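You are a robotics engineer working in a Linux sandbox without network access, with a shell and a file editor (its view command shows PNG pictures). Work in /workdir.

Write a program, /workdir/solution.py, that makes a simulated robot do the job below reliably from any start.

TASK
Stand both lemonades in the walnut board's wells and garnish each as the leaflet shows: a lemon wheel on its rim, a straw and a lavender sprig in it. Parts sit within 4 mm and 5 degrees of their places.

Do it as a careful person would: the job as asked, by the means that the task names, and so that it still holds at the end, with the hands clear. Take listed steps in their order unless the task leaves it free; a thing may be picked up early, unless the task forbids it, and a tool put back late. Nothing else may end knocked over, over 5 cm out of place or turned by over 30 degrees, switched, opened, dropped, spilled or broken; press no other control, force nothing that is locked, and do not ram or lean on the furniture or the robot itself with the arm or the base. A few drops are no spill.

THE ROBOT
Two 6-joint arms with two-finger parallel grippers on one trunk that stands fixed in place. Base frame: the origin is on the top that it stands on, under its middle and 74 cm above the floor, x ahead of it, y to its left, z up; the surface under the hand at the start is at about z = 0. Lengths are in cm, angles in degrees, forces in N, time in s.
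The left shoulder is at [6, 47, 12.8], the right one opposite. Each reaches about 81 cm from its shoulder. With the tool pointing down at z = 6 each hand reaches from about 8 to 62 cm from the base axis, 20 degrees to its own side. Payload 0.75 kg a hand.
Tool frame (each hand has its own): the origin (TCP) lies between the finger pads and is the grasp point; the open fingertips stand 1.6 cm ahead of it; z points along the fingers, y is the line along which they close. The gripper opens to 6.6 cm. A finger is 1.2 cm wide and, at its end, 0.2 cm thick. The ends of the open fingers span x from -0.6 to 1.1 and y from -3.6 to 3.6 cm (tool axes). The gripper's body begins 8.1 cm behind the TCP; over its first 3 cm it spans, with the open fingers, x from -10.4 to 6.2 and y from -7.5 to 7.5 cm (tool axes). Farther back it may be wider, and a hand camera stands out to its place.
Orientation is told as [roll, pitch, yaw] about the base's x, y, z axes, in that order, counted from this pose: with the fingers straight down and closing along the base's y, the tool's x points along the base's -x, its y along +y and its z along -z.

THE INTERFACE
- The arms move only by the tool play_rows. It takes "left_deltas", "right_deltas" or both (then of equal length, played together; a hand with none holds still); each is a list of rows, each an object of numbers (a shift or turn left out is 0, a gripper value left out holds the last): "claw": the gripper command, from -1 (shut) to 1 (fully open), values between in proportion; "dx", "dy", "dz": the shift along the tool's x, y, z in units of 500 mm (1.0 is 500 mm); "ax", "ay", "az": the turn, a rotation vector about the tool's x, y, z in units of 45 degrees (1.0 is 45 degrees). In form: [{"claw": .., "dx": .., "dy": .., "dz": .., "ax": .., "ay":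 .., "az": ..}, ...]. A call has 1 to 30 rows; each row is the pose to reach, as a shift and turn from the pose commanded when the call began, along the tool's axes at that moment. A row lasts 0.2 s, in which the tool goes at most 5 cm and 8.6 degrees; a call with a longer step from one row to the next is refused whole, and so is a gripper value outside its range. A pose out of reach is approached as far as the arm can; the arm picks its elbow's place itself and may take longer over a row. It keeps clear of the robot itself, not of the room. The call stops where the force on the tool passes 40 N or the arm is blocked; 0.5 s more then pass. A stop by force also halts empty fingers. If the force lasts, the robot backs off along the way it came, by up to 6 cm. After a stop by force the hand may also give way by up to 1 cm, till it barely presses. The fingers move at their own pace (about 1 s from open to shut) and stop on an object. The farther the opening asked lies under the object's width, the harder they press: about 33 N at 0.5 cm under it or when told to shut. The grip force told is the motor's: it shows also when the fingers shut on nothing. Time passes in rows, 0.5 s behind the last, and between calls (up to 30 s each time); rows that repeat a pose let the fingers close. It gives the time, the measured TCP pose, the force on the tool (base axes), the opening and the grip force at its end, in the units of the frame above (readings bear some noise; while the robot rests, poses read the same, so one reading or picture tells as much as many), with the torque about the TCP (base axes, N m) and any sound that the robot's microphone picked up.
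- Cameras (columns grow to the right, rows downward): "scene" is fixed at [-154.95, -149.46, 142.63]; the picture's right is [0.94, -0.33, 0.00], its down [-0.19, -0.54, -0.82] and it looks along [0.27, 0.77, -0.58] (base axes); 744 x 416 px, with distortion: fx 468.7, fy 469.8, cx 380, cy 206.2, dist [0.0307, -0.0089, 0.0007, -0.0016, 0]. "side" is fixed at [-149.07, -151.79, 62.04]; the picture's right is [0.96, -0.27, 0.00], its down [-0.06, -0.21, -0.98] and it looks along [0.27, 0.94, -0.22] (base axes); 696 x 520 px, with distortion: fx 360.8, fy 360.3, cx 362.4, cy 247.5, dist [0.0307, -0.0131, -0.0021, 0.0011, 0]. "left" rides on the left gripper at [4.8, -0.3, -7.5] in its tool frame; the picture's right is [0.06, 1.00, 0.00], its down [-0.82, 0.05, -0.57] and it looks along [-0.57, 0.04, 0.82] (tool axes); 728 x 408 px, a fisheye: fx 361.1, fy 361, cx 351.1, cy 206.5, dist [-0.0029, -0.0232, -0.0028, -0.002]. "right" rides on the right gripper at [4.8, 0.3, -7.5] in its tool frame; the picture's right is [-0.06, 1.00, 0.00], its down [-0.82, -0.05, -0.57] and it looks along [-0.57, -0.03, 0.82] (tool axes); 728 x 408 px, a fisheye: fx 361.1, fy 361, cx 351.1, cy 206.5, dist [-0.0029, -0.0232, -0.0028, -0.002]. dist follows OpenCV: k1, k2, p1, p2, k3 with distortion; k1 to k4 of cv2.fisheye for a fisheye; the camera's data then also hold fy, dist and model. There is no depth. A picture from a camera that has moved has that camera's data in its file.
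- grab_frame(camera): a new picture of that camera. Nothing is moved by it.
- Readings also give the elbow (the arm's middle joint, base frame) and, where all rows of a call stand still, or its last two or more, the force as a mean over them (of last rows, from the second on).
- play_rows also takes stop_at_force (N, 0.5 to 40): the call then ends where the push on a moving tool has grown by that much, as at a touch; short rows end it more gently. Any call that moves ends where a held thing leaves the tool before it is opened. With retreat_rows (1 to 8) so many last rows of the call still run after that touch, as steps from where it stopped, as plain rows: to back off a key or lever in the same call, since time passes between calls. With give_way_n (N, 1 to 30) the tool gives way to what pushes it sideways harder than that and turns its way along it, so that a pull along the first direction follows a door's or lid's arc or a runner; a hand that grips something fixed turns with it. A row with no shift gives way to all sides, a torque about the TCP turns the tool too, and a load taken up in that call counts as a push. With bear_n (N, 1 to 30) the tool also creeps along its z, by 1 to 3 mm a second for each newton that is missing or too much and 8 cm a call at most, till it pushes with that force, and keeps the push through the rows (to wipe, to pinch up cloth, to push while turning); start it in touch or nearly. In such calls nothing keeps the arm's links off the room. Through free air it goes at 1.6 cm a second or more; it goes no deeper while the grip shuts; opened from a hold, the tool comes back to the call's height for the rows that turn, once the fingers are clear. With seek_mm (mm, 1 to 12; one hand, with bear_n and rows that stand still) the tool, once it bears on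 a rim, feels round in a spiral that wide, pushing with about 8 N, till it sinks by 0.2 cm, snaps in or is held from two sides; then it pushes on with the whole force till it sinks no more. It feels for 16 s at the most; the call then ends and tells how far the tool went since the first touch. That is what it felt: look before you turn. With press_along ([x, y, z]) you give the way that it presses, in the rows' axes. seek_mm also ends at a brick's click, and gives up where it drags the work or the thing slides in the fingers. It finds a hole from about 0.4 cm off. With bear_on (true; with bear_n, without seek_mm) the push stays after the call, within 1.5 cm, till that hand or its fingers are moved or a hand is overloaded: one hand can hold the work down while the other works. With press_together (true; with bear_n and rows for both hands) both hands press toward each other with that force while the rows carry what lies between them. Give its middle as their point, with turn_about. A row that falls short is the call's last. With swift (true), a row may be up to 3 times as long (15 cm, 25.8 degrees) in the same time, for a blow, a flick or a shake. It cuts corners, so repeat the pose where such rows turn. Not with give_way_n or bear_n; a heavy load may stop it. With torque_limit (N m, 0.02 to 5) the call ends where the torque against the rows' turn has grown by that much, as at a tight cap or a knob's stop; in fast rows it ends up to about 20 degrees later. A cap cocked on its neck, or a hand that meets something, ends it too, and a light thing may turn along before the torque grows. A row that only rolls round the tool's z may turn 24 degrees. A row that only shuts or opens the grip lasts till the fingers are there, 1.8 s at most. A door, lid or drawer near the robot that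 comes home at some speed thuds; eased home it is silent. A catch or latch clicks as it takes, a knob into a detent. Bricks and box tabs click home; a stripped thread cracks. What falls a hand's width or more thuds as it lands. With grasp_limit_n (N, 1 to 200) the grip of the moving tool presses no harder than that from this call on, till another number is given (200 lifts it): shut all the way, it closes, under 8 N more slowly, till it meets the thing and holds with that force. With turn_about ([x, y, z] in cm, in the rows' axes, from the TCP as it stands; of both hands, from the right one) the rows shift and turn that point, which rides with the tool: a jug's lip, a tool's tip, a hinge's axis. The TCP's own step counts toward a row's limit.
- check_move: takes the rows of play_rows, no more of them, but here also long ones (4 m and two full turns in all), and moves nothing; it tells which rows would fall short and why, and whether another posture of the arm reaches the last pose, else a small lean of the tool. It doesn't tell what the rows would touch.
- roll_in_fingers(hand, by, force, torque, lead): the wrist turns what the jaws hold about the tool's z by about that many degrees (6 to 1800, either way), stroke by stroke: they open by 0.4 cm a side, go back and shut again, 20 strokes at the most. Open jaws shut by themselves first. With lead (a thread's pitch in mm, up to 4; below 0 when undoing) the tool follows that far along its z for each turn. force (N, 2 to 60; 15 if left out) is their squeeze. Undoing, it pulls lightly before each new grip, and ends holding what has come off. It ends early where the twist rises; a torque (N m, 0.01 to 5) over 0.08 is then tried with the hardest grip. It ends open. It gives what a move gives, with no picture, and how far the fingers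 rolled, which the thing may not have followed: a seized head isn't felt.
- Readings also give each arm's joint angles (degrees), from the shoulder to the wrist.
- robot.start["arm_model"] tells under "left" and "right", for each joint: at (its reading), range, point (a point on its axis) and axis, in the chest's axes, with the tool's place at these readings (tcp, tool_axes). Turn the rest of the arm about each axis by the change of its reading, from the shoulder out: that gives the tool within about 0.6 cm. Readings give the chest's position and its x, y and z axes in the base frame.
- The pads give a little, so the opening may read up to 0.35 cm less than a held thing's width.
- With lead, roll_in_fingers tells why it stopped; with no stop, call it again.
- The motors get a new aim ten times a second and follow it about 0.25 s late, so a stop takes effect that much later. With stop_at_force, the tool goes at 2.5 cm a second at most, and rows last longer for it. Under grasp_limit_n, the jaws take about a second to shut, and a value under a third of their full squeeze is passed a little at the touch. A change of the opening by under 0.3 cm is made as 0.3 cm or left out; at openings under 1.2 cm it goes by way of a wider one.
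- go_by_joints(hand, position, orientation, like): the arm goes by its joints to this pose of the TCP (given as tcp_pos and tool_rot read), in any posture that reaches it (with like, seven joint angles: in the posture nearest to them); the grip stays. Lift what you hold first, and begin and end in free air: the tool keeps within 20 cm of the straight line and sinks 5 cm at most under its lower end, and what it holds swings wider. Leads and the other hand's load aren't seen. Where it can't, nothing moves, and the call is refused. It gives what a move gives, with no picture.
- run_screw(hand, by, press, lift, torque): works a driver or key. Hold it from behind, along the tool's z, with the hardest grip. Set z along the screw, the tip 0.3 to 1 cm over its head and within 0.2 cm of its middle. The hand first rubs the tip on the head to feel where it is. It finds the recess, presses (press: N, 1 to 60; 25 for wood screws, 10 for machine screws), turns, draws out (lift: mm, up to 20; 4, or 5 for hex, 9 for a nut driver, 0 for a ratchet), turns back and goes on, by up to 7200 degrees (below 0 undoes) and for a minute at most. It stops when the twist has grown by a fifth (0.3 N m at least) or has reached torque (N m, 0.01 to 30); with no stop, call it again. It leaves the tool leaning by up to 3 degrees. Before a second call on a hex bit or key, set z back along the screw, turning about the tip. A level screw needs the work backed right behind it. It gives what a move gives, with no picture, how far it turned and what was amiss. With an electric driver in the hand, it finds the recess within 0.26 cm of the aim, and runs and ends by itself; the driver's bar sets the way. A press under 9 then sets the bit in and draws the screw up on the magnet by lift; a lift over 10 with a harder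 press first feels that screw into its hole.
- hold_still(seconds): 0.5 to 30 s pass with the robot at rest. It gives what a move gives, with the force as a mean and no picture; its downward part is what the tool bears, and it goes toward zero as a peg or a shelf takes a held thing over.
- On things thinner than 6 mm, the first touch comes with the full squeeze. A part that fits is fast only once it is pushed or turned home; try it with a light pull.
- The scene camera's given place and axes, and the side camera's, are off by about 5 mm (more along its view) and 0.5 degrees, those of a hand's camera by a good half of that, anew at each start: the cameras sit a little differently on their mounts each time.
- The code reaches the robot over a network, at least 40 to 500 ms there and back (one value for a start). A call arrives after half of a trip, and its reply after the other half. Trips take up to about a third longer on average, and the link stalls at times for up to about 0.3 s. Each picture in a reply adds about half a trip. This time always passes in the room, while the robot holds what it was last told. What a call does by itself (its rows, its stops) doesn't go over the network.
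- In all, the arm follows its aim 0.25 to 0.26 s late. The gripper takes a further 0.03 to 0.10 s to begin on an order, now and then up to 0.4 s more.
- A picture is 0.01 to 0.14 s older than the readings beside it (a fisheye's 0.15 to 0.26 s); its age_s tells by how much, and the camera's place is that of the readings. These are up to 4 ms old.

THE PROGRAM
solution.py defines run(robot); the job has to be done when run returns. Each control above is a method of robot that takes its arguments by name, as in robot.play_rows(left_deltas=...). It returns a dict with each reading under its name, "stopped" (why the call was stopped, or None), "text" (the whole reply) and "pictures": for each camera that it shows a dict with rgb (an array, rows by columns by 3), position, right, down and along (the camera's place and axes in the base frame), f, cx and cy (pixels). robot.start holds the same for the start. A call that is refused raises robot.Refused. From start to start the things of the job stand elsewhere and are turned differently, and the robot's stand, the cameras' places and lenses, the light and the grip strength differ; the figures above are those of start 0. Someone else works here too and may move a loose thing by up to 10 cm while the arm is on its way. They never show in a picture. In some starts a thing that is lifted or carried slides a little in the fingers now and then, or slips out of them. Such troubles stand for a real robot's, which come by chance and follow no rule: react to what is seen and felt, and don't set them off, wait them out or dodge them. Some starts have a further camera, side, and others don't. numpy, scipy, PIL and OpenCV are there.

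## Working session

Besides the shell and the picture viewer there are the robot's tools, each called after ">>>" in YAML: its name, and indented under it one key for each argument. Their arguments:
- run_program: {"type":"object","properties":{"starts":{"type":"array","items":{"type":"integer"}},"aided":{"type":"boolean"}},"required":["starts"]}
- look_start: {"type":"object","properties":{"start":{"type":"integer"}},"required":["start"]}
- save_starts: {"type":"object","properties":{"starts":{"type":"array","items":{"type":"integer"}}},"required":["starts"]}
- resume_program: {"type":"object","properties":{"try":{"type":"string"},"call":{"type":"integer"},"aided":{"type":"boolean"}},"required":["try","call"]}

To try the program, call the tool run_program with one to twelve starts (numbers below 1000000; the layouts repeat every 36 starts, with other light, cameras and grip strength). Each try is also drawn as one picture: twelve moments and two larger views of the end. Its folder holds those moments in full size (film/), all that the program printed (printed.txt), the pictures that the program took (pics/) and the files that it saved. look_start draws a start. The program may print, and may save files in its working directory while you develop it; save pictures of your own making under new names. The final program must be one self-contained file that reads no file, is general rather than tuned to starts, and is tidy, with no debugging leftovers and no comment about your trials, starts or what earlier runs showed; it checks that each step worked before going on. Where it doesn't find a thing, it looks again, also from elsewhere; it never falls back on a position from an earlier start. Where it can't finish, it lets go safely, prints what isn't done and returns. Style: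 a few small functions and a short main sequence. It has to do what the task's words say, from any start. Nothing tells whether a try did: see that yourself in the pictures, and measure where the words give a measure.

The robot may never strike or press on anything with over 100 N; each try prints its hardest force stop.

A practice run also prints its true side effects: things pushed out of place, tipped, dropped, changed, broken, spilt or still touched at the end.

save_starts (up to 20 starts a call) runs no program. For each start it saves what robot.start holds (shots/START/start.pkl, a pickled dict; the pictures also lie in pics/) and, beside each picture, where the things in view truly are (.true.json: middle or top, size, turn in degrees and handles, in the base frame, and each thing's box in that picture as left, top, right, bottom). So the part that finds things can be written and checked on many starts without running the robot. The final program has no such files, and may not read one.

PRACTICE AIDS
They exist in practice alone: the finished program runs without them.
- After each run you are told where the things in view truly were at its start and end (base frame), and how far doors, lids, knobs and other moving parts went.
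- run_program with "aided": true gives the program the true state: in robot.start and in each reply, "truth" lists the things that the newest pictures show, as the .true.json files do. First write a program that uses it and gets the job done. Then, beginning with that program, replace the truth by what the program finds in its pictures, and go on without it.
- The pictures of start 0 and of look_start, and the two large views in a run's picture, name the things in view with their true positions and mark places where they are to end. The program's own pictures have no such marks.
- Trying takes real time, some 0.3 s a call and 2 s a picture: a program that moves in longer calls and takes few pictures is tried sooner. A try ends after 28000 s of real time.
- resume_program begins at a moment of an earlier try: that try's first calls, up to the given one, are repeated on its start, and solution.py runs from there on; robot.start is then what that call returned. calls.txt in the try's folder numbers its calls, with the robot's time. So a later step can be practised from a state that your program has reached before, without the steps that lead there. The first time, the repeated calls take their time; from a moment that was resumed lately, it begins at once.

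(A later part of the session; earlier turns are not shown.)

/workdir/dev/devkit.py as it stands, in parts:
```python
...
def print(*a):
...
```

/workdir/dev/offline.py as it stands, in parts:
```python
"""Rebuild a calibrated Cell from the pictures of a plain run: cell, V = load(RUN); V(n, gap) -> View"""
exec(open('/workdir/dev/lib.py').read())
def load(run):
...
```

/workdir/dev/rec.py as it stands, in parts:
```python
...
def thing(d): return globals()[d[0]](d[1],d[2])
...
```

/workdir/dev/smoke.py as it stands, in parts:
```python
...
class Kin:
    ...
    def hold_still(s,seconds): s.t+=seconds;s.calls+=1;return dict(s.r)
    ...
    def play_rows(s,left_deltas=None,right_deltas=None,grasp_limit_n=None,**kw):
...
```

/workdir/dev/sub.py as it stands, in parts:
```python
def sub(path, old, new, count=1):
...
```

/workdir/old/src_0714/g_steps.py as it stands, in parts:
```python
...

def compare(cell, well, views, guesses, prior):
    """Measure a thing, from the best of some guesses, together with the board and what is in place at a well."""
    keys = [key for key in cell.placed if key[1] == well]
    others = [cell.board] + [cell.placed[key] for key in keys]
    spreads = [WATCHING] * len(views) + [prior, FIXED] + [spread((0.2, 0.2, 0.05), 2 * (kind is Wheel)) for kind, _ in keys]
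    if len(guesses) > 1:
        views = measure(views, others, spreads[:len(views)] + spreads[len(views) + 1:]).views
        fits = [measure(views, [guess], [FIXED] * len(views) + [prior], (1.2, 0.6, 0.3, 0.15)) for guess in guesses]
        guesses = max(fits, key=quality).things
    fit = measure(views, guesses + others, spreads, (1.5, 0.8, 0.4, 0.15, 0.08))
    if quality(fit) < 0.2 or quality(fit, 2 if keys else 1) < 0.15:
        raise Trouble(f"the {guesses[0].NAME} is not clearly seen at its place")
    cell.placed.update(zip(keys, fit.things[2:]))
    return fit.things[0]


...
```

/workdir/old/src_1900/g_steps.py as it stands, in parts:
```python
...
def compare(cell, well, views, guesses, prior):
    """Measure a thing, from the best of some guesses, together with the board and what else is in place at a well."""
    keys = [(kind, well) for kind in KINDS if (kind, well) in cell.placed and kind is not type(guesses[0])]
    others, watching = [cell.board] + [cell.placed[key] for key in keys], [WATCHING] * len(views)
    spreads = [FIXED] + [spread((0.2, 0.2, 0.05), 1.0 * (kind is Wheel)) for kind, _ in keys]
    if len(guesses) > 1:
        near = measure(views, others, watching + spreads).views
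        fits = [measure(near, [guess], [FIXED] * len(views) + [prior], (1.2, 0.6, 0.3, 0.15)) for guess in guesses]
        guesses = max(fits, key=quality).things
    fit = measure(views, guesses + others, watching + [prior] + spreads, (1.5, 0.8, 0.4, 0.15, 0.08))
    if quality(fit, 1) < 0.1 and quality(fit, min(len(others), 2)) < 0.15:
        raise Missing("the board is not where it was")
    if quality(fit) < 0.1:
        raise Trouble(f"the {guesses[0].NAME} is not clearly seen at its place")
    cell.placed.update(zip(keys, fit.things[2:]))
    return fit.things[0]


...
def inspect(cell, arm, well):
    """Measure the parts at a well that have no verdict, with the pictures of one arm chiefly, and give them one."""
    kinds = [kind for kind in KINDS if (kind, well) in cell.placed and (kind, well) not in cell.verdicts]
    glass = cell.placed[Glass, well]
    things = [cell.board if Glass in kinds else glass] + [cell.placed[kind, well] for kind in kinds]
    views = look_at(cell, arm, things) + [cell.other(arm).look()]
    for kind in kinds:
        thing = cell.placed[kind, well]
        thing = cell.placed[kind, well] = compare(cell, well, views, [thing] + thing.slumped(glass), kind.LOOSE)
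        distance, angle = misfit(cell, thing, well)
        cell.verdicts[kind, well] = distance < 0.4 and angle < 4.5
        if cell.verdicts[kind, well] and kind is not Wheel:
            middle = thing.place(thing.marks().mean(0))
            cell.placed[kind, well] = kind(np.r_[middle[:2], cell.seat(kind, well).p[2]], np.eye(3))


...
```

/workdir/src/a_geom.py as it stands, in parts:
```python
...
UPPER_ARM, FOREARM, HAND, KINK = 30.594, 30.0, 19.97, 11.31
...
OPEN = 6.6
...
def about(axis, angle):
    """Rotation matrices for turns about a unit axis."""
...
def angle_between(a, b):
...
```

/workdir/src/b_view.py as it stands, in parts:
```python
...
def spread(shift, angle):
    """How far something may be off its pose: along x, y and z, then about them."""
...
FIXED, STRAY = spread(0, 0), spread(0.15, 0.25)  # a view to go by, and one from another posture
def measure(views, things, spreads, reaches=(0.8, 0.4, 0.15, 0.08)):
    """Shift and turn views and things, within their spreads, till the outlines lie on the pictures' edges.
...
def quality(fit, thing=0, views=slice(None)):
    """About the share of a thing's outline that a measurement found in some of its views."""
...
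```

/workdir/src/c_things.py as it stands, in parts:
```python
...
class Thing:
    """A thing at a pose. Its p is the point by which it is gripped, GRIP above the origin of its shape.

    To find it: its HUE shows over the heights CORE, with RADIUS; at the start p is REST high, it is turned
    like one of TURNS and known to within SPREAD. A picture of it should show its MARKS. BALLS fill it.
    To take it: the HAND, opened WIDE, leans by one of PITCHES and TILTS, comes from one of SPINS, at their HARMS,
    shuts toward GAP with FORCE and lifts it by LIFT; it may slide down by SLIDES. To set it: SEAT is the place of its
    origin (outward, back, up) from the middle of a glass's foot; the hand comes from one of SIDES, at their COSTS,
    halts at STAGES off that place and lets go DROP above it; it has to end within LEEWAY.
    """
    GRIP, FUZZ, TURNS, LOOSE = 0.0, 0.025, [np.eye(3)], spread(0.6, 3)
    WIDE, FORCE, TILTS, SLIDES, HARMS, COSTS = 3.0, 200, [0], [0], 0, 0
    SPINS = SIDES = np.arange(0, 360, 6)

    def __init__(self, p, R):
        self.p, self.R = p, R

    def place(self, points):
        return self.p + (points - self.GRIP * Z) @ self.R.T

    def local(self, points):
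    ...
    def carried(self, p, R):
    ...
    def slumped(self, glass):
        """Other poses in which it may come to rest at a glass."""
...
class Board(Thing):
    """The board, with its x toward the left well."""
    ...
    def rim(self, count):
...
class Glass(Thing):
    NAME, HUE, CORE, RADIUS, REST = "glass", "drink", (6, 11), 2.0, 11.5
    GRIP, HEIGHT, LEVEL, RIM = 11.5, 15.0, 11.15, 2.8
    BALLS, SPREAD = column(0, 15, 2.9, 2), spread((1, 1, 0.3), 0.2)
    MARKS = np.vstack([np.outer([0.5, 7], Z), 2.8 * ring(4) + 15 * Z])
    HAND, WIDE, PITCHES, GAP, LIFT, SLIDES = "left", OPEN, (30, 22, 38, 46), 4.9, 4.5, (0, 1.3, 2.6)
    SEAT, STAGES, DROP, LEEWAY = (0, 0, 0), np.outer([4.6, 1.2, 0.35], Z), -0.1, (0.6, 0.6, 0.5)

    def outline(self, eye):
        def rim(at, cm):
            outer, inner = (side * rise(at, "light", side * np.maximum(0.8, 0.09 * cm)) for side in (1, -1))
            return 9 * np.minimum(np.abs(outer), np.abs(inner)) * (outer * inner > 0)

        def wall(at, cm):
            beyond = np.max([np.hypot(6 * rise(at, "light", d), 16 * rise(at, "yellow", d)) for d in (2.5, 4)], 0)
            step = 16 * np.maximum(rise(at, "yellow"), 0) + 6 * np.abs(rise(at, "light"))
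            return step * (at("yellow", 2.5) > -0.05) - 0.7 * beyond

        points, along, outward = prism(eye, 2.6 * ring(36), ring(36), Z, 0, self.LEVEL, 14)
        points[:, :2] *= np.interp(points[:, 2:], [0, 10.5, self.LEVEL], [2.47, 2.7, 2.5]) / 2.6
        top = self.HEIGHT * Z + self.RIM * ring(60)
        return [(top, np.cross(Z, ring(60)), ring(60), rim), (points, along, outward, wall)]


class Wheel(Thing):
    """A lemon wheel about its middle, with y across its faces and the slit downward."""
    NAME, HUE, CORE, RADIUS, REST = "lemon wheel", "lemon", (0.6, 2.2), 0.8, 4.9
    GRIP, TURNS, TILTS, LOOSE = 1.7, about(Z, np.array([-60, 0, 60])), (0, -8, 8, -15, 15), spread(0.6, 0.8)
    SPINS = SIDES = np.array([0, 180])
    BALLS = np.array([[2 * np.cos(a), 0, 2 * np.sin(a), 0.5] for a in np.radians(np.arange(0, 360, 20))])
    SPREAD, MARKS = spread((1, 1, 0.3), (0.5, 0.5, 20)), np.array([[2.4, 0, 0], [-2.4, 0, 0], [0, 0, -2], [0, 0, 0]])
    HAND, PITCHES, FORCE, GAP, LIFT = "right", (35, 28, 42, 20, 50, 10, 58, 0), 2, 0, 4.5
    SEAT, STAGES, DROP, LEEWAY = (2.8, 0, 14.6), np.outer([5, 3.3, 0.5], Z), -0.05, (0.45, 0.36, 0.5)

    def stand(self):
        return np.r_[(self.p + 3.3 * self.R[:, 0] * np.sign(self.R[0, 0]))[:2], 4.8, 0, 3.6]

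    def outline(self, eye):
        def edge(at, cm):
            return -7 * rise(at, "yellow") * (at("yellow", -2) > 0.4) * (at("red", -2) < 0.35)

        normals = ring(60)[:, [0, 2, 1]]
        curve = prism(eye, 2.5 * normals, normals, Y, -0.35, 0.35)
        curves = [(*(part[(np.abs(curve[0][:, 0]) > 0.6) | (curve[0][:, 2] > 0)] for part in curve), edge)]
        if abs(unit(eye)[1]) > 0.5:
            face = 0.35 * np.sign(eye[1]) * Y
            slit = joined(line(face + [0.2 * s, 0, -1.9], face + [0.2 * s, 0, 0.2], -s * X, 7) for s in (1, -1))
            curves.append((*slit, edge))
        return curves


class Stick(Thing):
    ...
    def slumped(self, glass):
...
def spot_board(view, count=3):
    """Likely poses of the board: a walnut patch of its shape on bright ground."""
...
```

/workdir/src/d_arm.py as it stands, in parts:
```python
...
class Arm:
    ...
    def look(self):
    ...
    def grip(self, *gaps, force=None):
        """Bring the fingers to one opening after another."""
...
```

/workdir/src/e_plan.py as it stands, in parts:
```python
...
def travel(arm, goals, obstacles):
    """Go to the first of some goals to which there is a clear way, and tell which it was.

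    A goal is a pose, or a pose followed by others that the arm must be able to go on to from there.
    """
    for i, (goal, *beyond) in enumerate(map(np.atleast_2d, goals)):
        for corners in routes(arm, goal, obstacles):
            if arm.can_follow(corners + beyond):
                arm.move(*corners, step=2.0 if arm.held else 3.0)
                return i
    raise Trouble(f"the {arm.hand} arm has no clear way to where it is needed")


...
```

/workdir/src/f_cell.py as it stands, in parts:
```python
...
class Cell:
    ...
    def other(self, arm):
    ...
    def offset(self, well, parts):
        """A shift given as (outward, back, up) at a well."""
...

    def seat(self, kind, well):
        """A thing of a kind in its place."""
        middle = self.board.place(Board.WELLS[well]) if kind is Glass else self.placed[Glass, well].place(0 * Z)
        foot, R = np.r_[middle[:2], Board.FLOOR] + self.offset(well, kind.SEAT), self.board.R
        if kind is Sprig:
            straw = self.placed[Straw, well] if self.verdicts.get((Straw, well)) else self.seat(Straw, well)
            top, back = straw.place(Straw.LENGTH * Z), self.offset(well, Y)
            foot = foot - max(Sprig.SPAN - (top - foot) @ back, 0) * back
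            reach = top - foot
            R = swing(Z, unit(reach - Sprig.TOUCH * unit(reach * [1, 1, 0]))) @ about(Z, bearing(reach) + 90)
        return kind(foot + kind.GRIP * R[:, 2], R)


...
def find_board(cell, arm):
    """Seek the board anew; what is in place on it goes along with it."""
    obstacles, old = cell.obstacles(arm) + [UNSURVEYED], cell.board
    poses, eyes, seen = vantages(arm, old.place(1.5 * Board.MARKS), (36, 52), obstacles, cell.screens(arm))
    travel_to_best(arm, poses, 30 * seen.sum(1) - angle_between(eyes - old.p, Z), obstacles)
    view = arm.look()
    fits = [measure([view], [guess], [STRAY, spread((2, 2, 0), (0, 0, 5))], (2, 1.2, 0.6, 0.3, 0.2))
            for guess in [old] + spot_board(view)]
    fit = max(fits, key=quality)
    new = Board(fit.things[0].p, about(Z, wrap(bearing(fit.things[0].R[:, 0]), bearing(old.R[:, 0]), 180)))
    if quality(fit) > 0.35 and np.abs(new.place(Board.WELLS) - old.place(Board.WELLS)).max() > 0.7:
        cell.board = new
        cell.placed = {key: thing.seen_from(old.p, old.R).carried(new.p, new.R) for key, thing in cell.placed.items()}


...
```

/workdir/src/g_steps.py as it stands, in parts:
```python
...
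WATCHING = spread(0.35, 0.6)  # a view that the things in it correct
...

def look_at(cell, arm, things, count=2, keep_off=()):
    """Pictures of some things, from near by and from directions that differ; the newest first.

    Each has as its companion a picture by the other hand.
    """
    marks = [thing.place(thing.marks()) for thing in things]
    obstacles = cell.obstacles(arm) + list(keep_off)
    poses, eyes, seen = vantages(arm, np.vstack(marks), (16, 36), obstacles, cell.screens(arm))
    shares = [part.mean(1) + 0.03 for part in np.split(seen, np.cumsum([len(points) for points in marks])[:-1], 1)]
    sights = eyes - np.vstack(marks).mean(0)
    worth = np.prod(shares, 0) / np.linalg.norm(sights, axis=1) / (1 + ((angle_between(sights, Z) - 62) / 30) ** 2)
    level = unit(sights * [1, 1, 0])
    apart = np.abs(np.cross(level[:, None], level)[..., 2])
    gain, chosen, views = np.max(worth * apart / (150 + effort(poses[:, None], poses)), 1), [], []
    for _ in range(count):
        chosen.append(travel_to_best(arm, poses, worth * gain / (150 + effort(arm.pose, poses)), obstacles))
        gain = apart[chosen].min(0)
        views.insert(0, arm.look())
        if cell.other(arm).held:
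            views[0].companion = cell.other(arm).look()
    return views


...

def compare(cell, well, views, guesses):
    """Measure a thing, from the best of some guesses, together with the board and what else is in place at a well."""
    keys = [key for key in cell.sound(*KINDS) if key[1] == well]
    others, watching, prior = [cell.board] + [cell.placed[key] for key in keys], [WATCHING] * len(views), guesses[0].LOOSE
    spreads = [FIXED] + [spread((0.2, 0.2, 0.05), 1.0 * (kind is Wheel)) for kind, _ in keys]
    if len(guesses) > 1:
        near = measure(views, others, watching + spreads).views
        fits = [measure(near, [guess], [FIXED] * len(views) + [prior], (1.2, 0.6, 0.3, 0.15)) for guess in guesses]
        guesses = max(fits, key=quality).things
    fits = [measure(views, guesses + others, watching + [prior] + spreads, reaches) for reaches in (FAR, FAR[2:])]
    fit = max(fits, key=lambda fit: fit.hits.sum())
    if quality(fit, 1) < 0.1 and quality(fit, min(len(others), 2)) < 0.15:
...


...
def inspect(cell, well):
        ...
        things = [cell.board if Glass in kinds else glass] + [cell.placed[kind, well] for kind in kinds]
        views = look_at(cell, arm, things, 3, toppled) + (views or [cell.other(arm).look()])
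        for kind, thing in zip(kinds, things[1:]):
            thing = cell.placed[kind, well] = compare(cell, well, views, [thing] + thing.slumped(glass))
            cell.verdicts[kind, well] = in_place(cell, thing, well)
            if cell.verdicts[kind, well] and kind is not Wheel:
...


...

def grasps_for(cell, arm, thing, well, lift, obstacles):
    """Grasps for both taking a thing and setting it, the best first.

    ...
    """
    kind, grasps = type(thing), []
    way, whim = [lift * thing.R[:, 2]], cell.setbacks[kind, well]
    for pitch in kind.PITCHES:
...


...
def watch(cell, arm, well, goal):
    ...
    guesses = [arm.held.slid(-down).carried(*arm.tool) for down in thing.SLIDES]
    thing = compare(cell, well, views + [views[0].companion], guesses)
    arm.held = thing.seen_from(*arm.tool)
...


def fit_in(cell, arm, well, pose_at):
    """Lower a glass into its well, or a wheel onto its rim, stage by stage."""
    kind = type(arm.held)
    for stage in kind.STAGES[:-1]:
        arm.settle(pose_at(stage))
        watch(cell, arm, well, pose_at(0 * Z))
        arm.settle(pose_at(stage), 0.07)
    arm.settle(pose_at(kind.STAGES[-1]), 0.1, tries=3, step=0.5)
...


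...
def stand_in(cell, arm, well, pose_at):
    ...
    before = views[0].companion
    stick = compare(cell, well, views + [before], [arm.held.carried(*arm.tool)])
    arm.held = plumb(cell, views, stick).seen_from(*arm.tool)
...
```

```bash
cd /workdir; python3 dev/grips.py 085_start63 150 | cut -c1-2600
```

```text
159 159
p5.0 [152:186_left] c p4.7 [156:190_left] p1.9 c p6.1 p5.9 [162:197_left] p2.6 [165:200_left] p2.2 [168:203_left] p2.0 p1.5 p2.7 p3.0 c p4.9 p5.0 p1.5 p1.5 p1.5 p1.5 c p3.1 [183:220_right] [185:222_left] c p4.9 p4.7 [190:227_right] [192:229_left] p2.2 p2.2 p1.6 p1.6 p1.7 p1.6 c p1.9 [202:240_right] [204:242_left] c p5.0 [208:246_right] [210:249_left] p2.2 p1.5 p1.5 p1.7 p1.6 p1.8 c p1.4 [220:259_right] [222:261_left] c p4.9 [226:266_right] [228:268_left] p5.1 p3.4 p1.7 c p1.7 [235:275_right] c p5.5 [239:279_right] c p6.1 [243:284_right] [245:286_left] c p3.3 [249:290_right] c p4.9 p5.0 [254:296_right] c p6.4 [258:300_right] [260:302_left] c p4.8 p4.8 [265:307_right] c p5.9 [269:312_right] c p3.8 [273:316_right] [275:318_left] c p2.6 [279:322_right] c p6.3 [283:327_right] c p3.9 [287:331_right] [289:333_left] c p5.1 [293:337_right] c p5.5 [297:341_right] c p3.2 [301:346_right] c p6.5 c p4.7 p1.9 c p3.7 [310:355_left] c p4.3 p4.2 [315:361_left] p2.0 c p6.5 [320:366_left] p2.1 p1.5 c p2.1 c p4.8 p4.5 [329:375_left] c p2.3 [333:380_left] c p3.1 [337:384_left] c p4.2 [341:388_left] c p3.7 [345:392_right] c p5.0 [349:396_right] c p2.5 [353:400_right] [355:403_left] c p4.1 p4.1 [360:408_left] c p5.1 [364:412_left] c p4.8 [368:416_left] [370:418_right] c p2.1 [374:422_right] c p6.4 [378:427_right] c p2.9 [382:431_right] [384:433_left] c p4.7 [388:437_right] c p6.6 [392:441_right] c p6.6 [396:445_right] [398:447_left] c p4.3 p2.2 c p6.5 [405:455_right] c p4.9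 [409:459_right] p2.4 c p2.5 [414:464_right] p2.5 [417:467_right] p2.1 [420:470_right] p2.1 p1.7 p1.5 p3.9 p3.0 c p4.9 p1.5 p1.4 c p4.1 [433:484_left] [435:486_right] c p5.0 p4.6 [440:491_left] [442:493_right] p2.0 p1.7 p1.5 p1.5 c p2.1 [450:502_left] [452:504_right] c p5.3 [456:508_left] [458:510_right] p1.9 p1.5 p2.5 p2.2 c p1.5 [466:518_left] [468:520_right] c p5.7 [472:524_left] [474:526_right] p5.2 p3.5 p2.1 c p3.7 [481:534_right] c p5.7 [485:538_right] c p5.3 [489:542_right] [491:544_left] c p4.8 p4.6 p1.8 c p3.1 [499:552_right] c p4.9 [503:557_right] p4.2 c p3.3 [508:562_right] p2.6 [511:565_right] p2.1 [514:568_right] p2.2 p1.5 p1.5 p1.5 p3.1 p3.6 c p6.3 p2.2 c p4.3 [527:581_left] [529:583_right] c p5.1 [533:588_left] [535:590_right] c p4.2 p4.1 [540:595_left] [542:597_right] c p6.3 [546:601_left] [548:603_right] c p5.3 p5.2 [553:608_left] [555:610_right] c p4.6 [559:614_left] [561:616_right] c p6.2 p3.9 p2.5 p6.1 p1.6 p2.7 p2.8 [571:627_right] p5.2 p3.3 p2.0 c p4.9 [578:634_left] c p5.2 [582:638_left] c p6.1 p6.2 [587:644_left] [589:646_right] c p2.9 p1.9 c p5.2 p5.1 [597:654_left] c p3.7 [601:658_le
```

```bash
cd /workdir; python3 dev/grips.py 085_start63 90 | cut -c1-700; cat dev/sheet.py; python3 dev/sheet.py 085_start63 120 230
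```

```text
159 159
c p4.8 p4.7 c p2.7 [96:123_left] c p4.5 [100:128_left] c p2.5 [104:132_left] c p6.6 c p2.6 [110:139_right] c p4.2 [114:143_right] c p3.1 [118:148_right] c p6.1 p1.9 c p3.3 [125:156_left] c p4.9 [129:160_left] p2.0 c p6.0 [134:166_left] p2.6 [137:169_left] p2.2 [140:172_left] p2.1 p2.7 p2.9 c p3.3 p1.9 p2.9 p1.8 c p5.0 [152:186_left] c p4.7 [156:190_left] p1.9 c p6.1 p5.9 [162:197_left] p2.6 [165:200_left] p2.2 [168:203_left] p2.0 p1.5 p2.7 p3.0 c p4.9 p5.0 p1.5 p1.5 p1.5 p1.5 c p3.1 [183:220_right] [185:222_left] c p4.9 p4.7 [190:227_right] [192:229_left] p2.2 p2.2 p1.6 p1.6 p1.7 p1.6 c p1.9 [202:240_right] [204:242_left] c p5.0 [208:246_right] [210:249_left] p2.2 p1.5 p1.5 p1.7 p1.6 p1.8 c 
import cv2,numpy as np,glob,sys
run,a,b=sys.argv[1],int(sys.argv[2]),int(sys.argv[3])
hand=sys.argv[4] if len(sys.argv)>4 else ''
fs=sorted((f for f in glob.glob(f'/workdir/runs/{run}/pics/*{hand}.png') if a<=int(f.split('/')[-1].split('_')[0])<=b),key=lambda f:int(f.split('/')[-1].split('_')[0]))
ims=[]
for f in fs:
    im=cv2.resize(cv2.imread(f),(728,408))[::-1,::-1].copy()
    im=cv2.resize(im[60:,130:620],None,fx=0.8,fy=0.8,interpolation=cv2.INTER_AREA)
    cv2.putText(im,f.split('/')[-1][:-4],(4,16),0,0.55,(0,255,255),2); ims.append(im)
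n=4;ims+=[0*ims[0]]*(-len(ims)%n)
cv2.imwrite('/tmp/v.png',np.vstack([np.hstack(ims[i:i+n]) for i in range(0,len(ims),n)]));print(len(fs))
20
```

View /tmp/v.png

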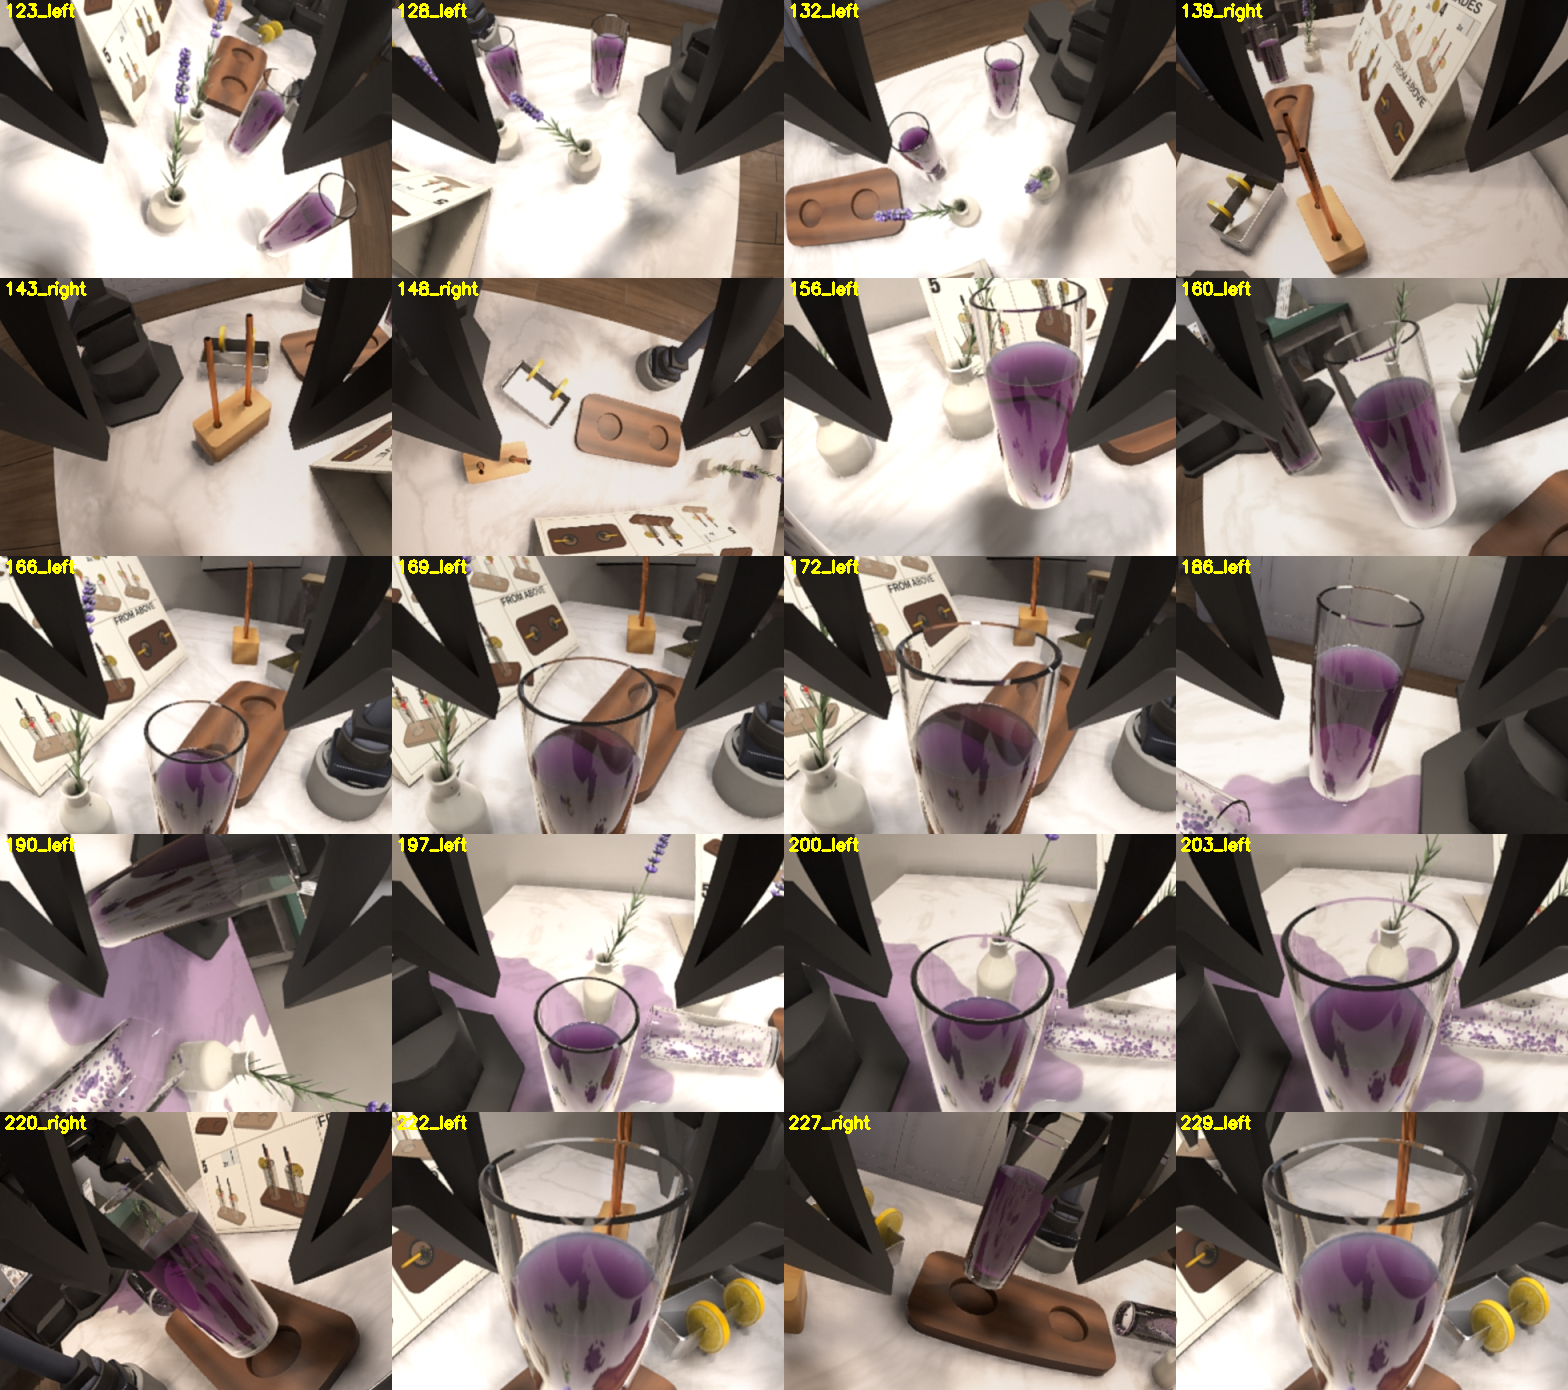

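```bash
cd /workdir; cat dev/bn.sh; ls dev; cat runs/088_start48/printed.txt | head -30; tail -40 runs/088_start48/solution.py
```

```text
#!/bin/bash
# bn.sh hand reps 'body of scheme(raw, wait)'
cd /workdir; { cat dev/bench.py; echo "HAND, REPS, SEED = '$1', $2, ${4:-0}"; echo "def scheme(raw, wait):"; echo -e "    $3"; } > solution.py; python3 -m py_compile solution.py
ba_fit.py
ba_lens.py
ba_match.py
bench.py
bench2.py
bench3.py
bench4.py
bn.sh
cache.py
data.py
devkit.py
ex_body.py
ex_fric.py
grips.py
heads.py
judge.py
lab1.py
lab10.py
lab2.py
lab3.py
lab4.py
lab5.py
lab6.py
lab7.py
lab8.py
lab9.py
lib.py
mk.sh
mkrel.py
offline.py
rec.py
sheet.py
smoke.py
story.py
strip.py
sub.py
t_alpha.py
t_alpha2.py
t_alpha3.py
t_body.py
t_body2.py
t_body3.py
t_body4.py
t_body5.py
t_cmp.py
t_dirs.py
t_falls.py
t_grasp.py
t_head.py
t_insp.py
t_lean.py
t_play.py
t_rel.py
t_rel2.py
t_side.py
t_side2.py
t_station.py
t_survey.py
tol.py
tools_layout.py
zoomw.py
0.70/2.4 z6.2  | 0.70/3.4 z7.4  | 0.43/6.7 z7.5  | import numpy as np
from scipy.spatial.transform import Rotation
def run(robot):
    R = Rotation.from_euler("xyz", robot.start["right_tool_rot"], degrees=True).as_matrix() @ np.diag([-1, 1, -1])
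    def go(rows, **k):
        r = robot.play_rows(right_deltas=rows, **k)
        print('%.2f/%.1f z%.1f %s' % (r["right_finger_gap"], r["right_gripper_force"], r["right_tcp_pos"][2], r["stopped"] or ''), end=' | ')
        return r
    def up(h): return [dict(zip(("dx", "dy", "dz"), (R[2] * h * t / 50).tolist())) for t in np.linspace(0, 1, 9)[1:]]
    go([dict(claw=-1)] * 8, grasp_limit_n=2)
    r = go(up(1.5))
    if r["right_finger_gap"] > 0.2:
        robot.grab_frame(camera="right")
        go([dict(claw=-1)] * 8, grasp_limit_n=5)
        robot.grab_frame(camera="right")
```

```bash
cd /workdir; for r in runs/07[3-9]_start48 runs/08[0-7]_start48; do echo "== $r"; cut -c1-150 $r/printed.txt | head -24; done 2>/dev/null | head -150
```

```text
== runs/073_start48
2.89 0.1 [11.78, -25.4, 5.85] [-1.1, -21.0, 11.3]
== runs/074_start48
0.35/6.0 0.35/6.3
== runs/075_start48
0.46/2.1 0.46/2.4 | 0.35/4.1 0.35/4.2 | 0.32/3.6 0.32/3.9 | 0.32/3.7 0.32/4.2 | 0.32/3.9 0.32/3.5 | 0.32/3.5 0.32/3.7 | 0.32/3.8 0.32/3.4 | 0.32/3.6 0
== runs/076_start48
0.46/2.1 0.46/2.4
== runs/077_start48
0.70/2.5 0.70/3.5 | 0.68/3.3 0.68/3.1 | 0.65/3.1 0.65/3.4 | 0.65/4.6 0.65/4.3 | 0.46/3.6 0.46/4.1 | 0.35/4.0 0.35/4.4
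== runs/078_start48
0.70/2.5 0.70/3.5 0.70/2.8 | 0.68/3.0 0.68/3.4 0.68/3.0 | 0.65/3.2 0.65/3.7 0.65/3.0 | 0.38/3.8 0.38/3.5 0.38/3.6 | 0.35/3.3 0.35/3.7 0.35/3.2 | 0.32/
== runs/079_start48
0.43/6.2 0.43/7.2 | 0.41/7.0 0.41/6.6 | 0.38/8.1 0.38/7.4 | 0.32/7.3 0.32/7.5
== runs/080_start48
0.70/2.5 0.70/2.6 | 0.68/3.1 0.68/2.5 | 0.65/2.9 0.65/3.0
== runs/081_start48
0.70/2.5 1.08/0.2 1.49/0.0 3.00/0.0 6.59/0.0 2.89/0.1 2.89/0.0 0.38/3.0 0.38/3.5 0.38/3.0 0.38/3.1 0.38/3.5
== runs/082_start48
0.68/2.1 0.68/3.0 | 0.65/3.3 0.65/3.2 | 0.65/4.3 0.65/4.3 | 0.65/4.8 0.65/5.2 | 0.68/0.1 0.68/0.0 | 0.54/0.0 0.54/0.1 | 0.70/0.0 0.70/0.1 | 0.59/0.2 0
== runs/083_start48
0.70/2.5 0.70/2.8 | 0.68/2.6 0.68/2.8 | 0.65/4.5 0.65/3.7 | 0.65/4.8 0.65/4.8 | 0.54/0.0! 0.54/0.1 | 0.46/0.1 0.46/0.0 | 0.54/0.1 0.54/0.2 | 0.46/0.9 
== runs/084_start48
0.70/2.4 0.70/2.8 | 0.68/2.6 0.68/2.8 | 0.65/4.6 0.65/3.8 | 0.65/4.8 0.65/4.8 | 0.46/3.7 0.46/3.8 | 0.27/28.0! 0.24/27.3 | 0.43/0.0 0.43/0.2 | 0.43/0.
== runs/087_start48
0.70/2.5 0.70/3.5 0.70/2.8 0.43/6.7 0.43/6.4 0.43/6.8 0.43/6.5 0.43/6.9 0.43/7.1
```

```bash
cd /workdir; cat > solution.py <<'EOF'
import numpy as np
def run(robot):
    def go(rows, **k):
        r = robot.play_rows(right_deltas=rows, **k)
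        print('%s: %.2f/%.1f %s' % (k.get('grasp_limit_n'), r["right_finger_gap"], r["right_gripper_force"], r["stopped"] or ''))
        return r
    for f in (2, 2.5, 3, 2, 3.5, 2, 4, 2, 4.5, 2, 5, 2):
        go([dict(claw=-1)] * 8, grasp_limit_n=f)
        r = robot.hold_still(seconds=3)
        print('    %.2f/%.1f' % (r["right_finger_gap"], r["right_gripper_force"]))
EOF
```

```text
(no output)
```

>>> resume_program:
  try: "048_start48"
  call: 442

```text
start 48: the program ran to its end; ended at 869 s after 24 calls; force stops 0; side effects: gn wheel2 is still touched; picture: runs/089_start48/film.png
truly, at the start (base frame, cm): walnut serving board middle [17.1, 1.6, 0.9], turned -90.0 degrees; slim lemonade glass middle [7.5, 19.5, 7.5], turned -81.0 degrees; slit lemon wheel middle [10.1, -20.3, 3.2], turned 12.0 degrees; copper straw middle [25.5, -18.9, 10.6], turned -81.0 degrees; cut lavender sprig middle [27.4, 18.3, 11.2], turned -85.0 degrees; slim lemonade glass middle [17.9, 20.7, 7.5], turned -66.0 degrees; slit lemon wheel middle [11.2, -25.8, 3.2], turned 12.0 degrees; copper straw middle [26.3, -24.4, 10.6], turned -81.0 degrees; cut lavender sprig middle [25.8, 30.3, 11.2], turned -110.0 degrees; white bud vase middle [26.5, 20.7, 3.5], turned -84.0 degrees; leaflet middle [46.9, 0.6, 13.3], turned -104.0 degrees; bamboo straw holder middle [25.9, -21.6, 2.5], turned -81.0 degrees; white bud vase middle [25.5, 32.9, 3.5], turned -108.0 degrees; steel garnish dish middle [13.9, -22.4, 1.8], turned -78.0 degrees
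truly, at the end (base frame, cm): walnut serving board middle [17.1, 1.6, 0.9], turned -90.0 degrees; slim lemonade glass middle [16.9, -4.5, 8.3], turned -87.0 degrees; slit lemon wheel middle [17.2, 10.2, 15.4], turned 92.0 degrees; copper straw middle [25.5, -18.9, 10.6], turned -81.0 degrees; cut lavender sprig middle [27.1, 18.2, 11.2], turned -84.0 degrees; slim lemonade glass middle [17.2, 7.5, 8.3], turned -95.0 degrees; slit lemon wheel middle [11.2, -25.7, 3.3], turned 13.0 degrees; copper straw middle [26.3, -24.4, 10.6], turned -81.0 degrees; cut lavender sprig middle [25.9, 30.3, 11.2], turned -111.0 degrees; steel garnish dish middle [13.9, -22.4, 1.8], turned -78.0 degrees; bamboo straw holder middle [25.9, -21.6, 2.5], turned -81.0 degrees; white bud vase middle [25.5, 32.9, 3.5], turned -108.0 degrees; white bud vase middle [26.5, 20.7, 3.5], turned -84.0 degrees; leaflet middle [46.9, 0.6, 13.3], turned -104.0 degrees
2: 0.70/2.4 
    0.70/3.4
2.5: 0.70/2.8 
    0.70/2.3
3: 0.70/2.8 
    0.70/2.6
2: 0.70/2.7 
    0.70/3.1
3.5: 0.70/3.3 
    0.70/2.4
2: 0.70/2.9 
    0.70/2.5
4: 0.70/3.1 
    0.70/3.0
2: 0.70/2.9 
    0.70/2.6
4.5: 0.70/2.7 
    0.70/3.2
2: 0.70/2.3 
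    0.70/3.0
5: 0.43/6.6 
    0.43/6.8
2: 0.46/3.4 
    0.46/3.7
```

```bash
cd /workdir; cp old/final_B.py solution.py
```

```text
(no output)
```

```bash
cd /workdir; cat > solution.py <<'EOF'
import numpy as np
def run(robot):
    def go(rows, **k):
        r = robot.play_rows(right_deltas=rows, **k)
        print('%s: %.2f/%.1f %s' % (k.get('grasp_limit_n'), r["right_finger_gap"], r["right_gripper_force"], r["stopped"] or ''), end=' ')
        f=[robot.hold_still(seconds=0.5) for _ in range(5)]
        print('    %.2f/%.1f' % (f[-1]["right_finger_gap"], np.mean([r["right_gripper_force"] for r in f])))
        return r
    go([dict(claw=-1)] * 8, grasp_limit_n=3.5)
    go([dict(claw=-1)] * 8, grasp_limit_n=2)
    go([dict(claw=-1)] * 8, grasp_limit_n=4.5)
EOF
```

```text
(no output)
```

>>> resume_program:
  try: "048_start48"
  call: 442

```text
start 48: the program ran to its end; ended at 821 s after 18 calls; force stops 0; side effects: gn wheel2 is still touched; picture: runs/090_start48/film.png
truly, at the start (base frame, cm): walnut serving board middle [17.1, 1.6, 0.9], turned -90.0 degrees; slim lemonade glass middle [7.5, 19.5, 7.5], turned -81.0 degrees; slit lemon wheel middle [10.1, -20.3, 3.2], turned 12.0 degrees; copper straw middle [25.5, -18.9, 10.6], turned -81.0 degrees; cut lavender sprig middle [27.4, 18.3, 11.2], turned -85.0 degrees; slim lemonade glass middle [17.9, 20.7, 7.5], turned -66.0 degrees; slit lemon wheel middle [11.2, -25.8, 3.2], turned 12.0 degrees; copper straw middle [26.3, -24.4, 10.6], turned -81.0 degrees; cut lavender sprig middle [25.8, 30.3, 11.2], turned -110.0 degrees; white bud vase middle [26.5, 20.7, 3.5], turned -84.0 degrees; leaflet middle [46.9, 0.6, 13.3], turned -104.0 degrees; bamboo straw holder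 middle [25.9, -21.6, 2.5], turned -81.0 degrees; white bud vase middle [25.5, 32.9, 3.5], turned -108.0 degrees; steel garnish dish middle [13.9, -22.4, 1.8], turned -78.0 degrees
truly, at the end (base frame, cm): walnut serving board middle [17.1, 1.6, 0.9], turned -90.0 degrees; slim lemonade glass middle [16.9, -4.5, 8.3], turned -87.0 degrees; slit lemon wheel middle [17.2, 10.2, 15.4], turned 92.0 degrees; copper straw middle [25.5, -18.9, 10.6], turned -81.0 degrees; cut lavender sprig middle [27.1, 18.2, 11.2], turned -84.0 degrees; slim lemonade glass middle [17.2, 7.5, 8.3], turned -95.0 degrees; slit lemon wheel middle [11.2, -25.7, 3.3], turned 13.0 degrees; copper straw middle [26.3, -24.4, 10.6], turned -81.0 degrees; cut lavender sprig middle [25.9, 30.3, 11.2], turned -111.0 degrees; steel garnish dish middle [13.9, -22.4, 1.8], turned -78.0 degrees; bamboo straw holder middle [25.9, -21.6, 2.5], turned -81.0 degrees; white bud vase middle [25.5, 32.9, 3.5], turned -108.0 degrees; white bud vase middle [26.5, 20.7, 3.5], turned -84.0 degrees; leaflet middle [46.9, 0.6, 13.3], turned -104.0 degrees
3.5: 0.70/2.4      0.70/2.9
2: 0.70/3.1      0.70/2.8
4.5: 0.70/3.3      0.70/2.9
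```

```bash
cd /workdir; cp old/final_B.py solution.py
```

```text
(no output)
```

```bash
cd /workdir; cat dev/mk.sh dev/sub.py; cat dev/lab10.py | head -60; cat dev/lib.py | head -40; tail -3 runs/085_start65/calls.txt; ls runs/085_start65/pics | sort -n | tail -3
```

```text
#!/bin/bash
# usage: mk.sh [final | lab.py try call]  -> solution.py, with the dev kit unless final
cd /workdir
if [ "$1" = final ]; then cat src/[a-z]_*.py > solution.py; else cat src/[a-z]_*.py ${1:+dev/$1} dev/devkit.py > solution.py; fi
if [ -n "$2" ]; then echo "SNAP = $(grep "^($3," runs/$2/snaps.txt | tail -1)" >> solution.py; fi
python3 -m py_compile solution.py
def sub(path, old, new, count=1):
    path='/workdir/'+path;s=open(path).read(); assert s.count(old)>=1, (path, old); open(path,'w').write(s.replace(old,new,count))


def assemble(cell):
    def raw(arm, gaps, force=None):
        rows = [{"claw": float(np.clip(2 * g / OPEN - 1, -1, 1))} for g in gaps]
        arm.read(arm.call("play_rows", **{arm.hand + "_deltas": rows}, **({"grasp_limit_n": force} if force else {})))
        return '%.2f/%.1f%s' % (arm.gap, arm.squeeze, '!' if arm.reply['stopped'] else '')
    def wait(arm, s=0.5):
        arm.read(arm.call('hold_still', seconds=s)); return '%.2f/%.1f' % (arm.gap, arm.squeeze)
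    def series(arm, kind, schemes, reps):
        home = arm.pose; up = unit(np.array(CTX['fit'].things[0].R[:, 2]))
        for rep in range(reps):
            for start, cmd, limit in schemes:
                raw(arm, [start] * 2, 200); a = raw(arm, [cmd] * 8, limit); say('GRIP', kind.__name__, start, cmd, limit, a, wait(arm, 1))
            raw(arm, [3] * 2, 200)
            arm.move(backed(shifted(home, RANDOM.uniform(-.3, .3) * up), RANDOM.uniform(-.15, .15)), step=.5)
    class Done(Exception): pass
    old = Arm.grip
    S = [(3, 0, 1), (3, 0, 1.5), (3, 0, 2), (2.9, 0, 1), (2.9, 0, 2), (2.8, 0, 2), (1.75, 0, 1), (1.75, 0, 2), (3, .75, 200), (3, .68, 200), (1.75, .75, 200), (3, .75, 8), (3, .75, 15)]
    W = [(3, 0, 1.5), (3, 0, 3), (3, 0, 4), (3, 0, 5), (3.1, 0, 3), (2.9, 0, 3)]
    for kind, schemes, reps in ((Sprig, S, 6), (Wheel, W, 4)):
        arm = cell.arms[kind.HAND]
        def grip(s, *gaps, force=None):
            if not force: return old(s, *gaps)
            series(s, kind, schemes, reps); s.move(backed(s.pose, 8), step=.8); raise Done
        Arm.grip = grip
        for well in (0, 1): cell.placed[Glass, well] = cell.seat(Glass, well)
        try: pick(cell, kind, 0)
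        except Done: pass
        Arm.grip = old
    cell.placed.clear(); assemble.__code__ = (lambda cell: None).__code__
import glob,pickle,sys,time,os,json
for f in sorted(glob.glob('/workdir/src/[a-z]_*.py')): exec(compile(open(f).read(),f,'exec'))
np.set_printoptions(precision=2,suppress=True,linewidth=200)
class Fake:
    def __init__(s,start): s.start=start
KEY={'walnut': 'board', 'slim': 'glass', 'slit': 'wheel', 'copper': 'straw', 'cut': 'sprig', 'white': 'vase', 'bamboo': 'holder', 'steel': 'dish'}
1206 1927.8 s play_rows
1207 1927.9 s check_move
1208 1931.3 s play_rows
1269_left.png
1271_right.json
1271_right.png
```

```bash
cd /workdir; cp -r src old/src_B; cat > /tmp/e1.py <<'EOF'
import sys; sys.path.insert(0,'/workdir/dev')
from sub import sub
# 1. the board is sought near where it was, and by its whole outline
sub('src/f_cell.py','''    fits = [measure([view], [guess], [STRAY, spread((2, 2, 0), (0, 0, 5))], (2, 1.2, 0.6, 0.3, 0.2))
            for guess in [old] + spot_board(view)]
    fit = max(fits, key=quality)
''','''    fits = [measure([view], [guess], [STRAY, spread((2, 2, 0), (0, 0, 5))], (2, 1.2, 0.6, 0.3, 0.2))
            for guess in [old] + spot_board(view) if np.linalg.norm(guess.p - old.p) < 13]
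    fit = max(fits, key=lambda fit: fit.hits.sum())
''')
sub('src/f_cell.py','''    if quality(fit) > 0.35 and np.abs(new.place(Board.WELLS) - old.place(Board.WELLS)).max() > 0.7:
''','''    moved = np.abs(new.place(Board.WELLS) - old.place(Board.WELLS)).max()
    if fit.hits.sum() > 60 and quality(fit) > 0.35 and moved > 0.7:
''')
# 2, 4. firm grip at the rim; a full glass goes slowly
sub('src/c_things.py','''    shuts toward GAP with FORCE and lifts it by LIFT; it may slide down by SLIDES. To set it: SEAT is the place of its
    origin (outward, back, up) from the middle of a glass's foot; the hand comes from one of SIDES, at their COSTS,
    halts at STAGES off that place and lets go DROP above it; it has to end within LEEWAY.
    """
    GRIP, FUZZ, TURNS, LOOSE = 0.0, 0.025, [np.eye(3)], spread(0.6, 3)
    WIDE, FORCE, TILTS, SLIDES, HARMS, COSTS = 3.0, 200, [0], [0], 0, 0
''','''    shuts toward GAP with FORCE, lifts it by LIFT and carries it at PACE; it is then known to within HELD, but may
    slide down by SLIDES. To set it: SEAT is the place of its origin (outward, back, up) from the middle of a glass's
    foot; the hand comes from one of SIDES, at their COSTS, halts at STAGES off that place and lets go DROP above it;
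    it is then known to within LOOSE, and has to be within LEEWAY.
    """
    GRIP, FUZZ, TURNS, HELD, LOOSE = 0.0, 0.025, [np.eye(3)], spread(0.6, 3), spread(0.6, 3)
    WIDE, FORCE, PACE, TILTS, SLIDES, HARMS, COSTS = 3.0, 200, 2.0, [0], [0], 0, 0
''')
sub('src/c_things.py','''    HAND, WIDE, PITCHES, GAP, LIFT, SLIDES = "left", OPEN, (30, 22, 38, 46), 4.9, 4.5, (0, 1.3, 2.6)
''','''    HAND, WIDE, PITCHES, GAP, LIFT, PACE, SLIDES = "left", OPEN, (30, 22, 38, 46), 4.9, 4.5, 1.0, (0, 1.3, 2.6)
''')
sub('src/c_things.py','''    """A lemon wheel about its middle, with y across its faces and the slit downward."""
''','''    """A lemon wheel about its middle, with y across its faces and the slit downward.

    It is soft, so it is carried lightly and held FIRM only to push it onto the rim.
    """
''')
sub('src/c_things.py','''    GRIP, TURNS, TILTS, LOOSE = 1.7, about(Z, np.array([-60, 0, 60])), (0, -8, 8, -15, 15), spread(0.6, 0.8)
''','''    GRIP, TURNS, TILTS = 1.7, about(Z, np.array([-60, 0, 60])), (0, -8, 8, -15, 15)
    HELD, LOOSE = spread(0.6, 0.8), spread(0.6, (0.8, 0.8, 4))
''')
sub('src/c_things.py','''    HAND, PITCHES, FORCE, GAP, LIFT = "right", (35, 28, 42, 20, 50, 10, 58, 0), 2, 0, 4.5
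''','''    HAND, PITCHES, FORCE, FIRM, GAP, LIFT = "right", (35, 28, 42, 20, 50, 10, 58, 0), 2, 5, 0, 4.5
''')
sub('src/e_plan.py','step=2.0 if arm.held else 3.0','step=arm.held.PACE if arm.held else 3.0')
sub('src/g_steps.py','''    kind = type(arm.held)
    for stage in kind.STAGES[:-1]:
''','''    kind = type(arm.held)
    if kind is Wheel:
        arm.grip(kind.GAP, kind.GAP, force=kind.FIRM)
    for stage in kind.STAGES[:-1]:
''')
# 3. priors, and a look from above at a wheel
sub('src/g_steps.py','''def look_at(cell, arm, things, count=2, keep_off=()):
    """Pictures of some things, from near by and from directions that differ; the newest first.
''','''def look_at(cell, arm, things, count=2, keep_off=(), slant=62):
    """Pictures of some things from near by, at about some slant from above and from sides that differ; the newest first.
''')
sub('src/g_steps.py','(angle_between(sights, Z) - 62) / 30','(angle_between(sights, Z) - slant) / 30')
sub('src/g_steps.py','def compare(cell, well, views, guesses):','def compare(cell, well, views, guesses, prior):')
sub('src/g_steps.py','''    others, watching, prior = [cell.board] + [cell.placed[key] for key in keys], [WATCHING] * len(views), guesses[0].LOOSE
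''','''    others, watching = [cell.board] + [cell.placed[key] for key in keys], [WATCHING] * len(views)
''')
sub('src/g_steps.py','[thing] + thing.slumped(glass))','[thing] + thing.slumped(glass), kind.LOOSE)')
sub('src/g_steps.py','views + [views[0].companion], guesses)','views + [views[0].companion], guesses, thing.HELD)')
sub('src/g_steps.py','views + [before], [arm.held.carried(*arm.tool)])','views + [before], [arm.held.carried(*arm.tool)], kind.HELD)')
sub('src/g_steps.py','''        views = look_at(cell, arm, things, 3, toppled) + (views or [cell.other(arm).look()])
''','''        views = look_at(cell, arm, things, 3, toppled) + (views or [cell.other(arm).look()])
        if Wheel in kinds:
            views += look_at(cell, arm, [cell.board, cell.placed[Wheel, well]], 1, toppled, slant=0)
''')
# 5. the way out
sub('src/f_cell.py','''    def seat(self, kind, well):
''','''    def way_out(self, thing, well):
        """Shifts that lift a thing clear of where it is. A stick that leans by the wheel is first eased off it."""
        axis = thing.R[:, 2]
        if thing in self.stock:
            return [thing.LIFT * axis]
        outward, back = self.offset(well, [X, Y]) @ (thing.p - self.placed[Glass, well].p)
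        aside = self.offset(well, (-0.6, 0.5 * np.sign(back), 0)) * (isinstance(thing, Stick) and outward > 1)
        return [aside + 2.5 * axis, aside + thing.STAGES[:, 2].max() * axis]

    def seat(self, kind, well):
''')
sub('src/g_steps.py','def grasps_for(cell, arm, thing, well, lift, obstacles):','def grasps_for(cell, arm, thing, well, obstacles):')
sub('src/g_steps.py','way, whim = [lift * thing.R[:, 2]], cell.setbacks[kind, well]','way, whim = cell.way_out(thing, well), cell.setbacks[kind, well]')
EOF
python3 /tmp/e1.py; grep -n "lift" src/g_steps.py
```

```text
195:def take(cell, arm, known, well, lift, prior):
196:    """Look at a thing, grip it so that it can be set at a well, and lift it."""
201:    grasps, spare = grasps_for(cell, arm, thing, well, lift, cell.obstacles(arm, known)), SIDE[arm.hand] * Y
203:    ways = [[backed(pose, 9), *shifted(np.array([backed(pose, 9), pose, shifted(pose, lift * thing.R[:, 2])]), spare)]
213:    arm.held, arm.origin = grasp.held, (shifted(arm.pose, lift * thing.R[:, 2]), arm.pose)
221:        lift, prior = kind.STAGES[:, 2].max(), kind.LOOSE
227:        lift, prior = kind.LIFT, kind.SPREAD
232:    grasps = [grasps_for(cell, arm, thing, well, lift, cell.obstacles(arm, thing)) for arm, thing in options]
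234:    take(cell, *options[np.argmin(costs)], well, lift, prior)
346:    """Bring the held thing to its place and let go of it there; if that goes amiss, lift it clear again."""
```

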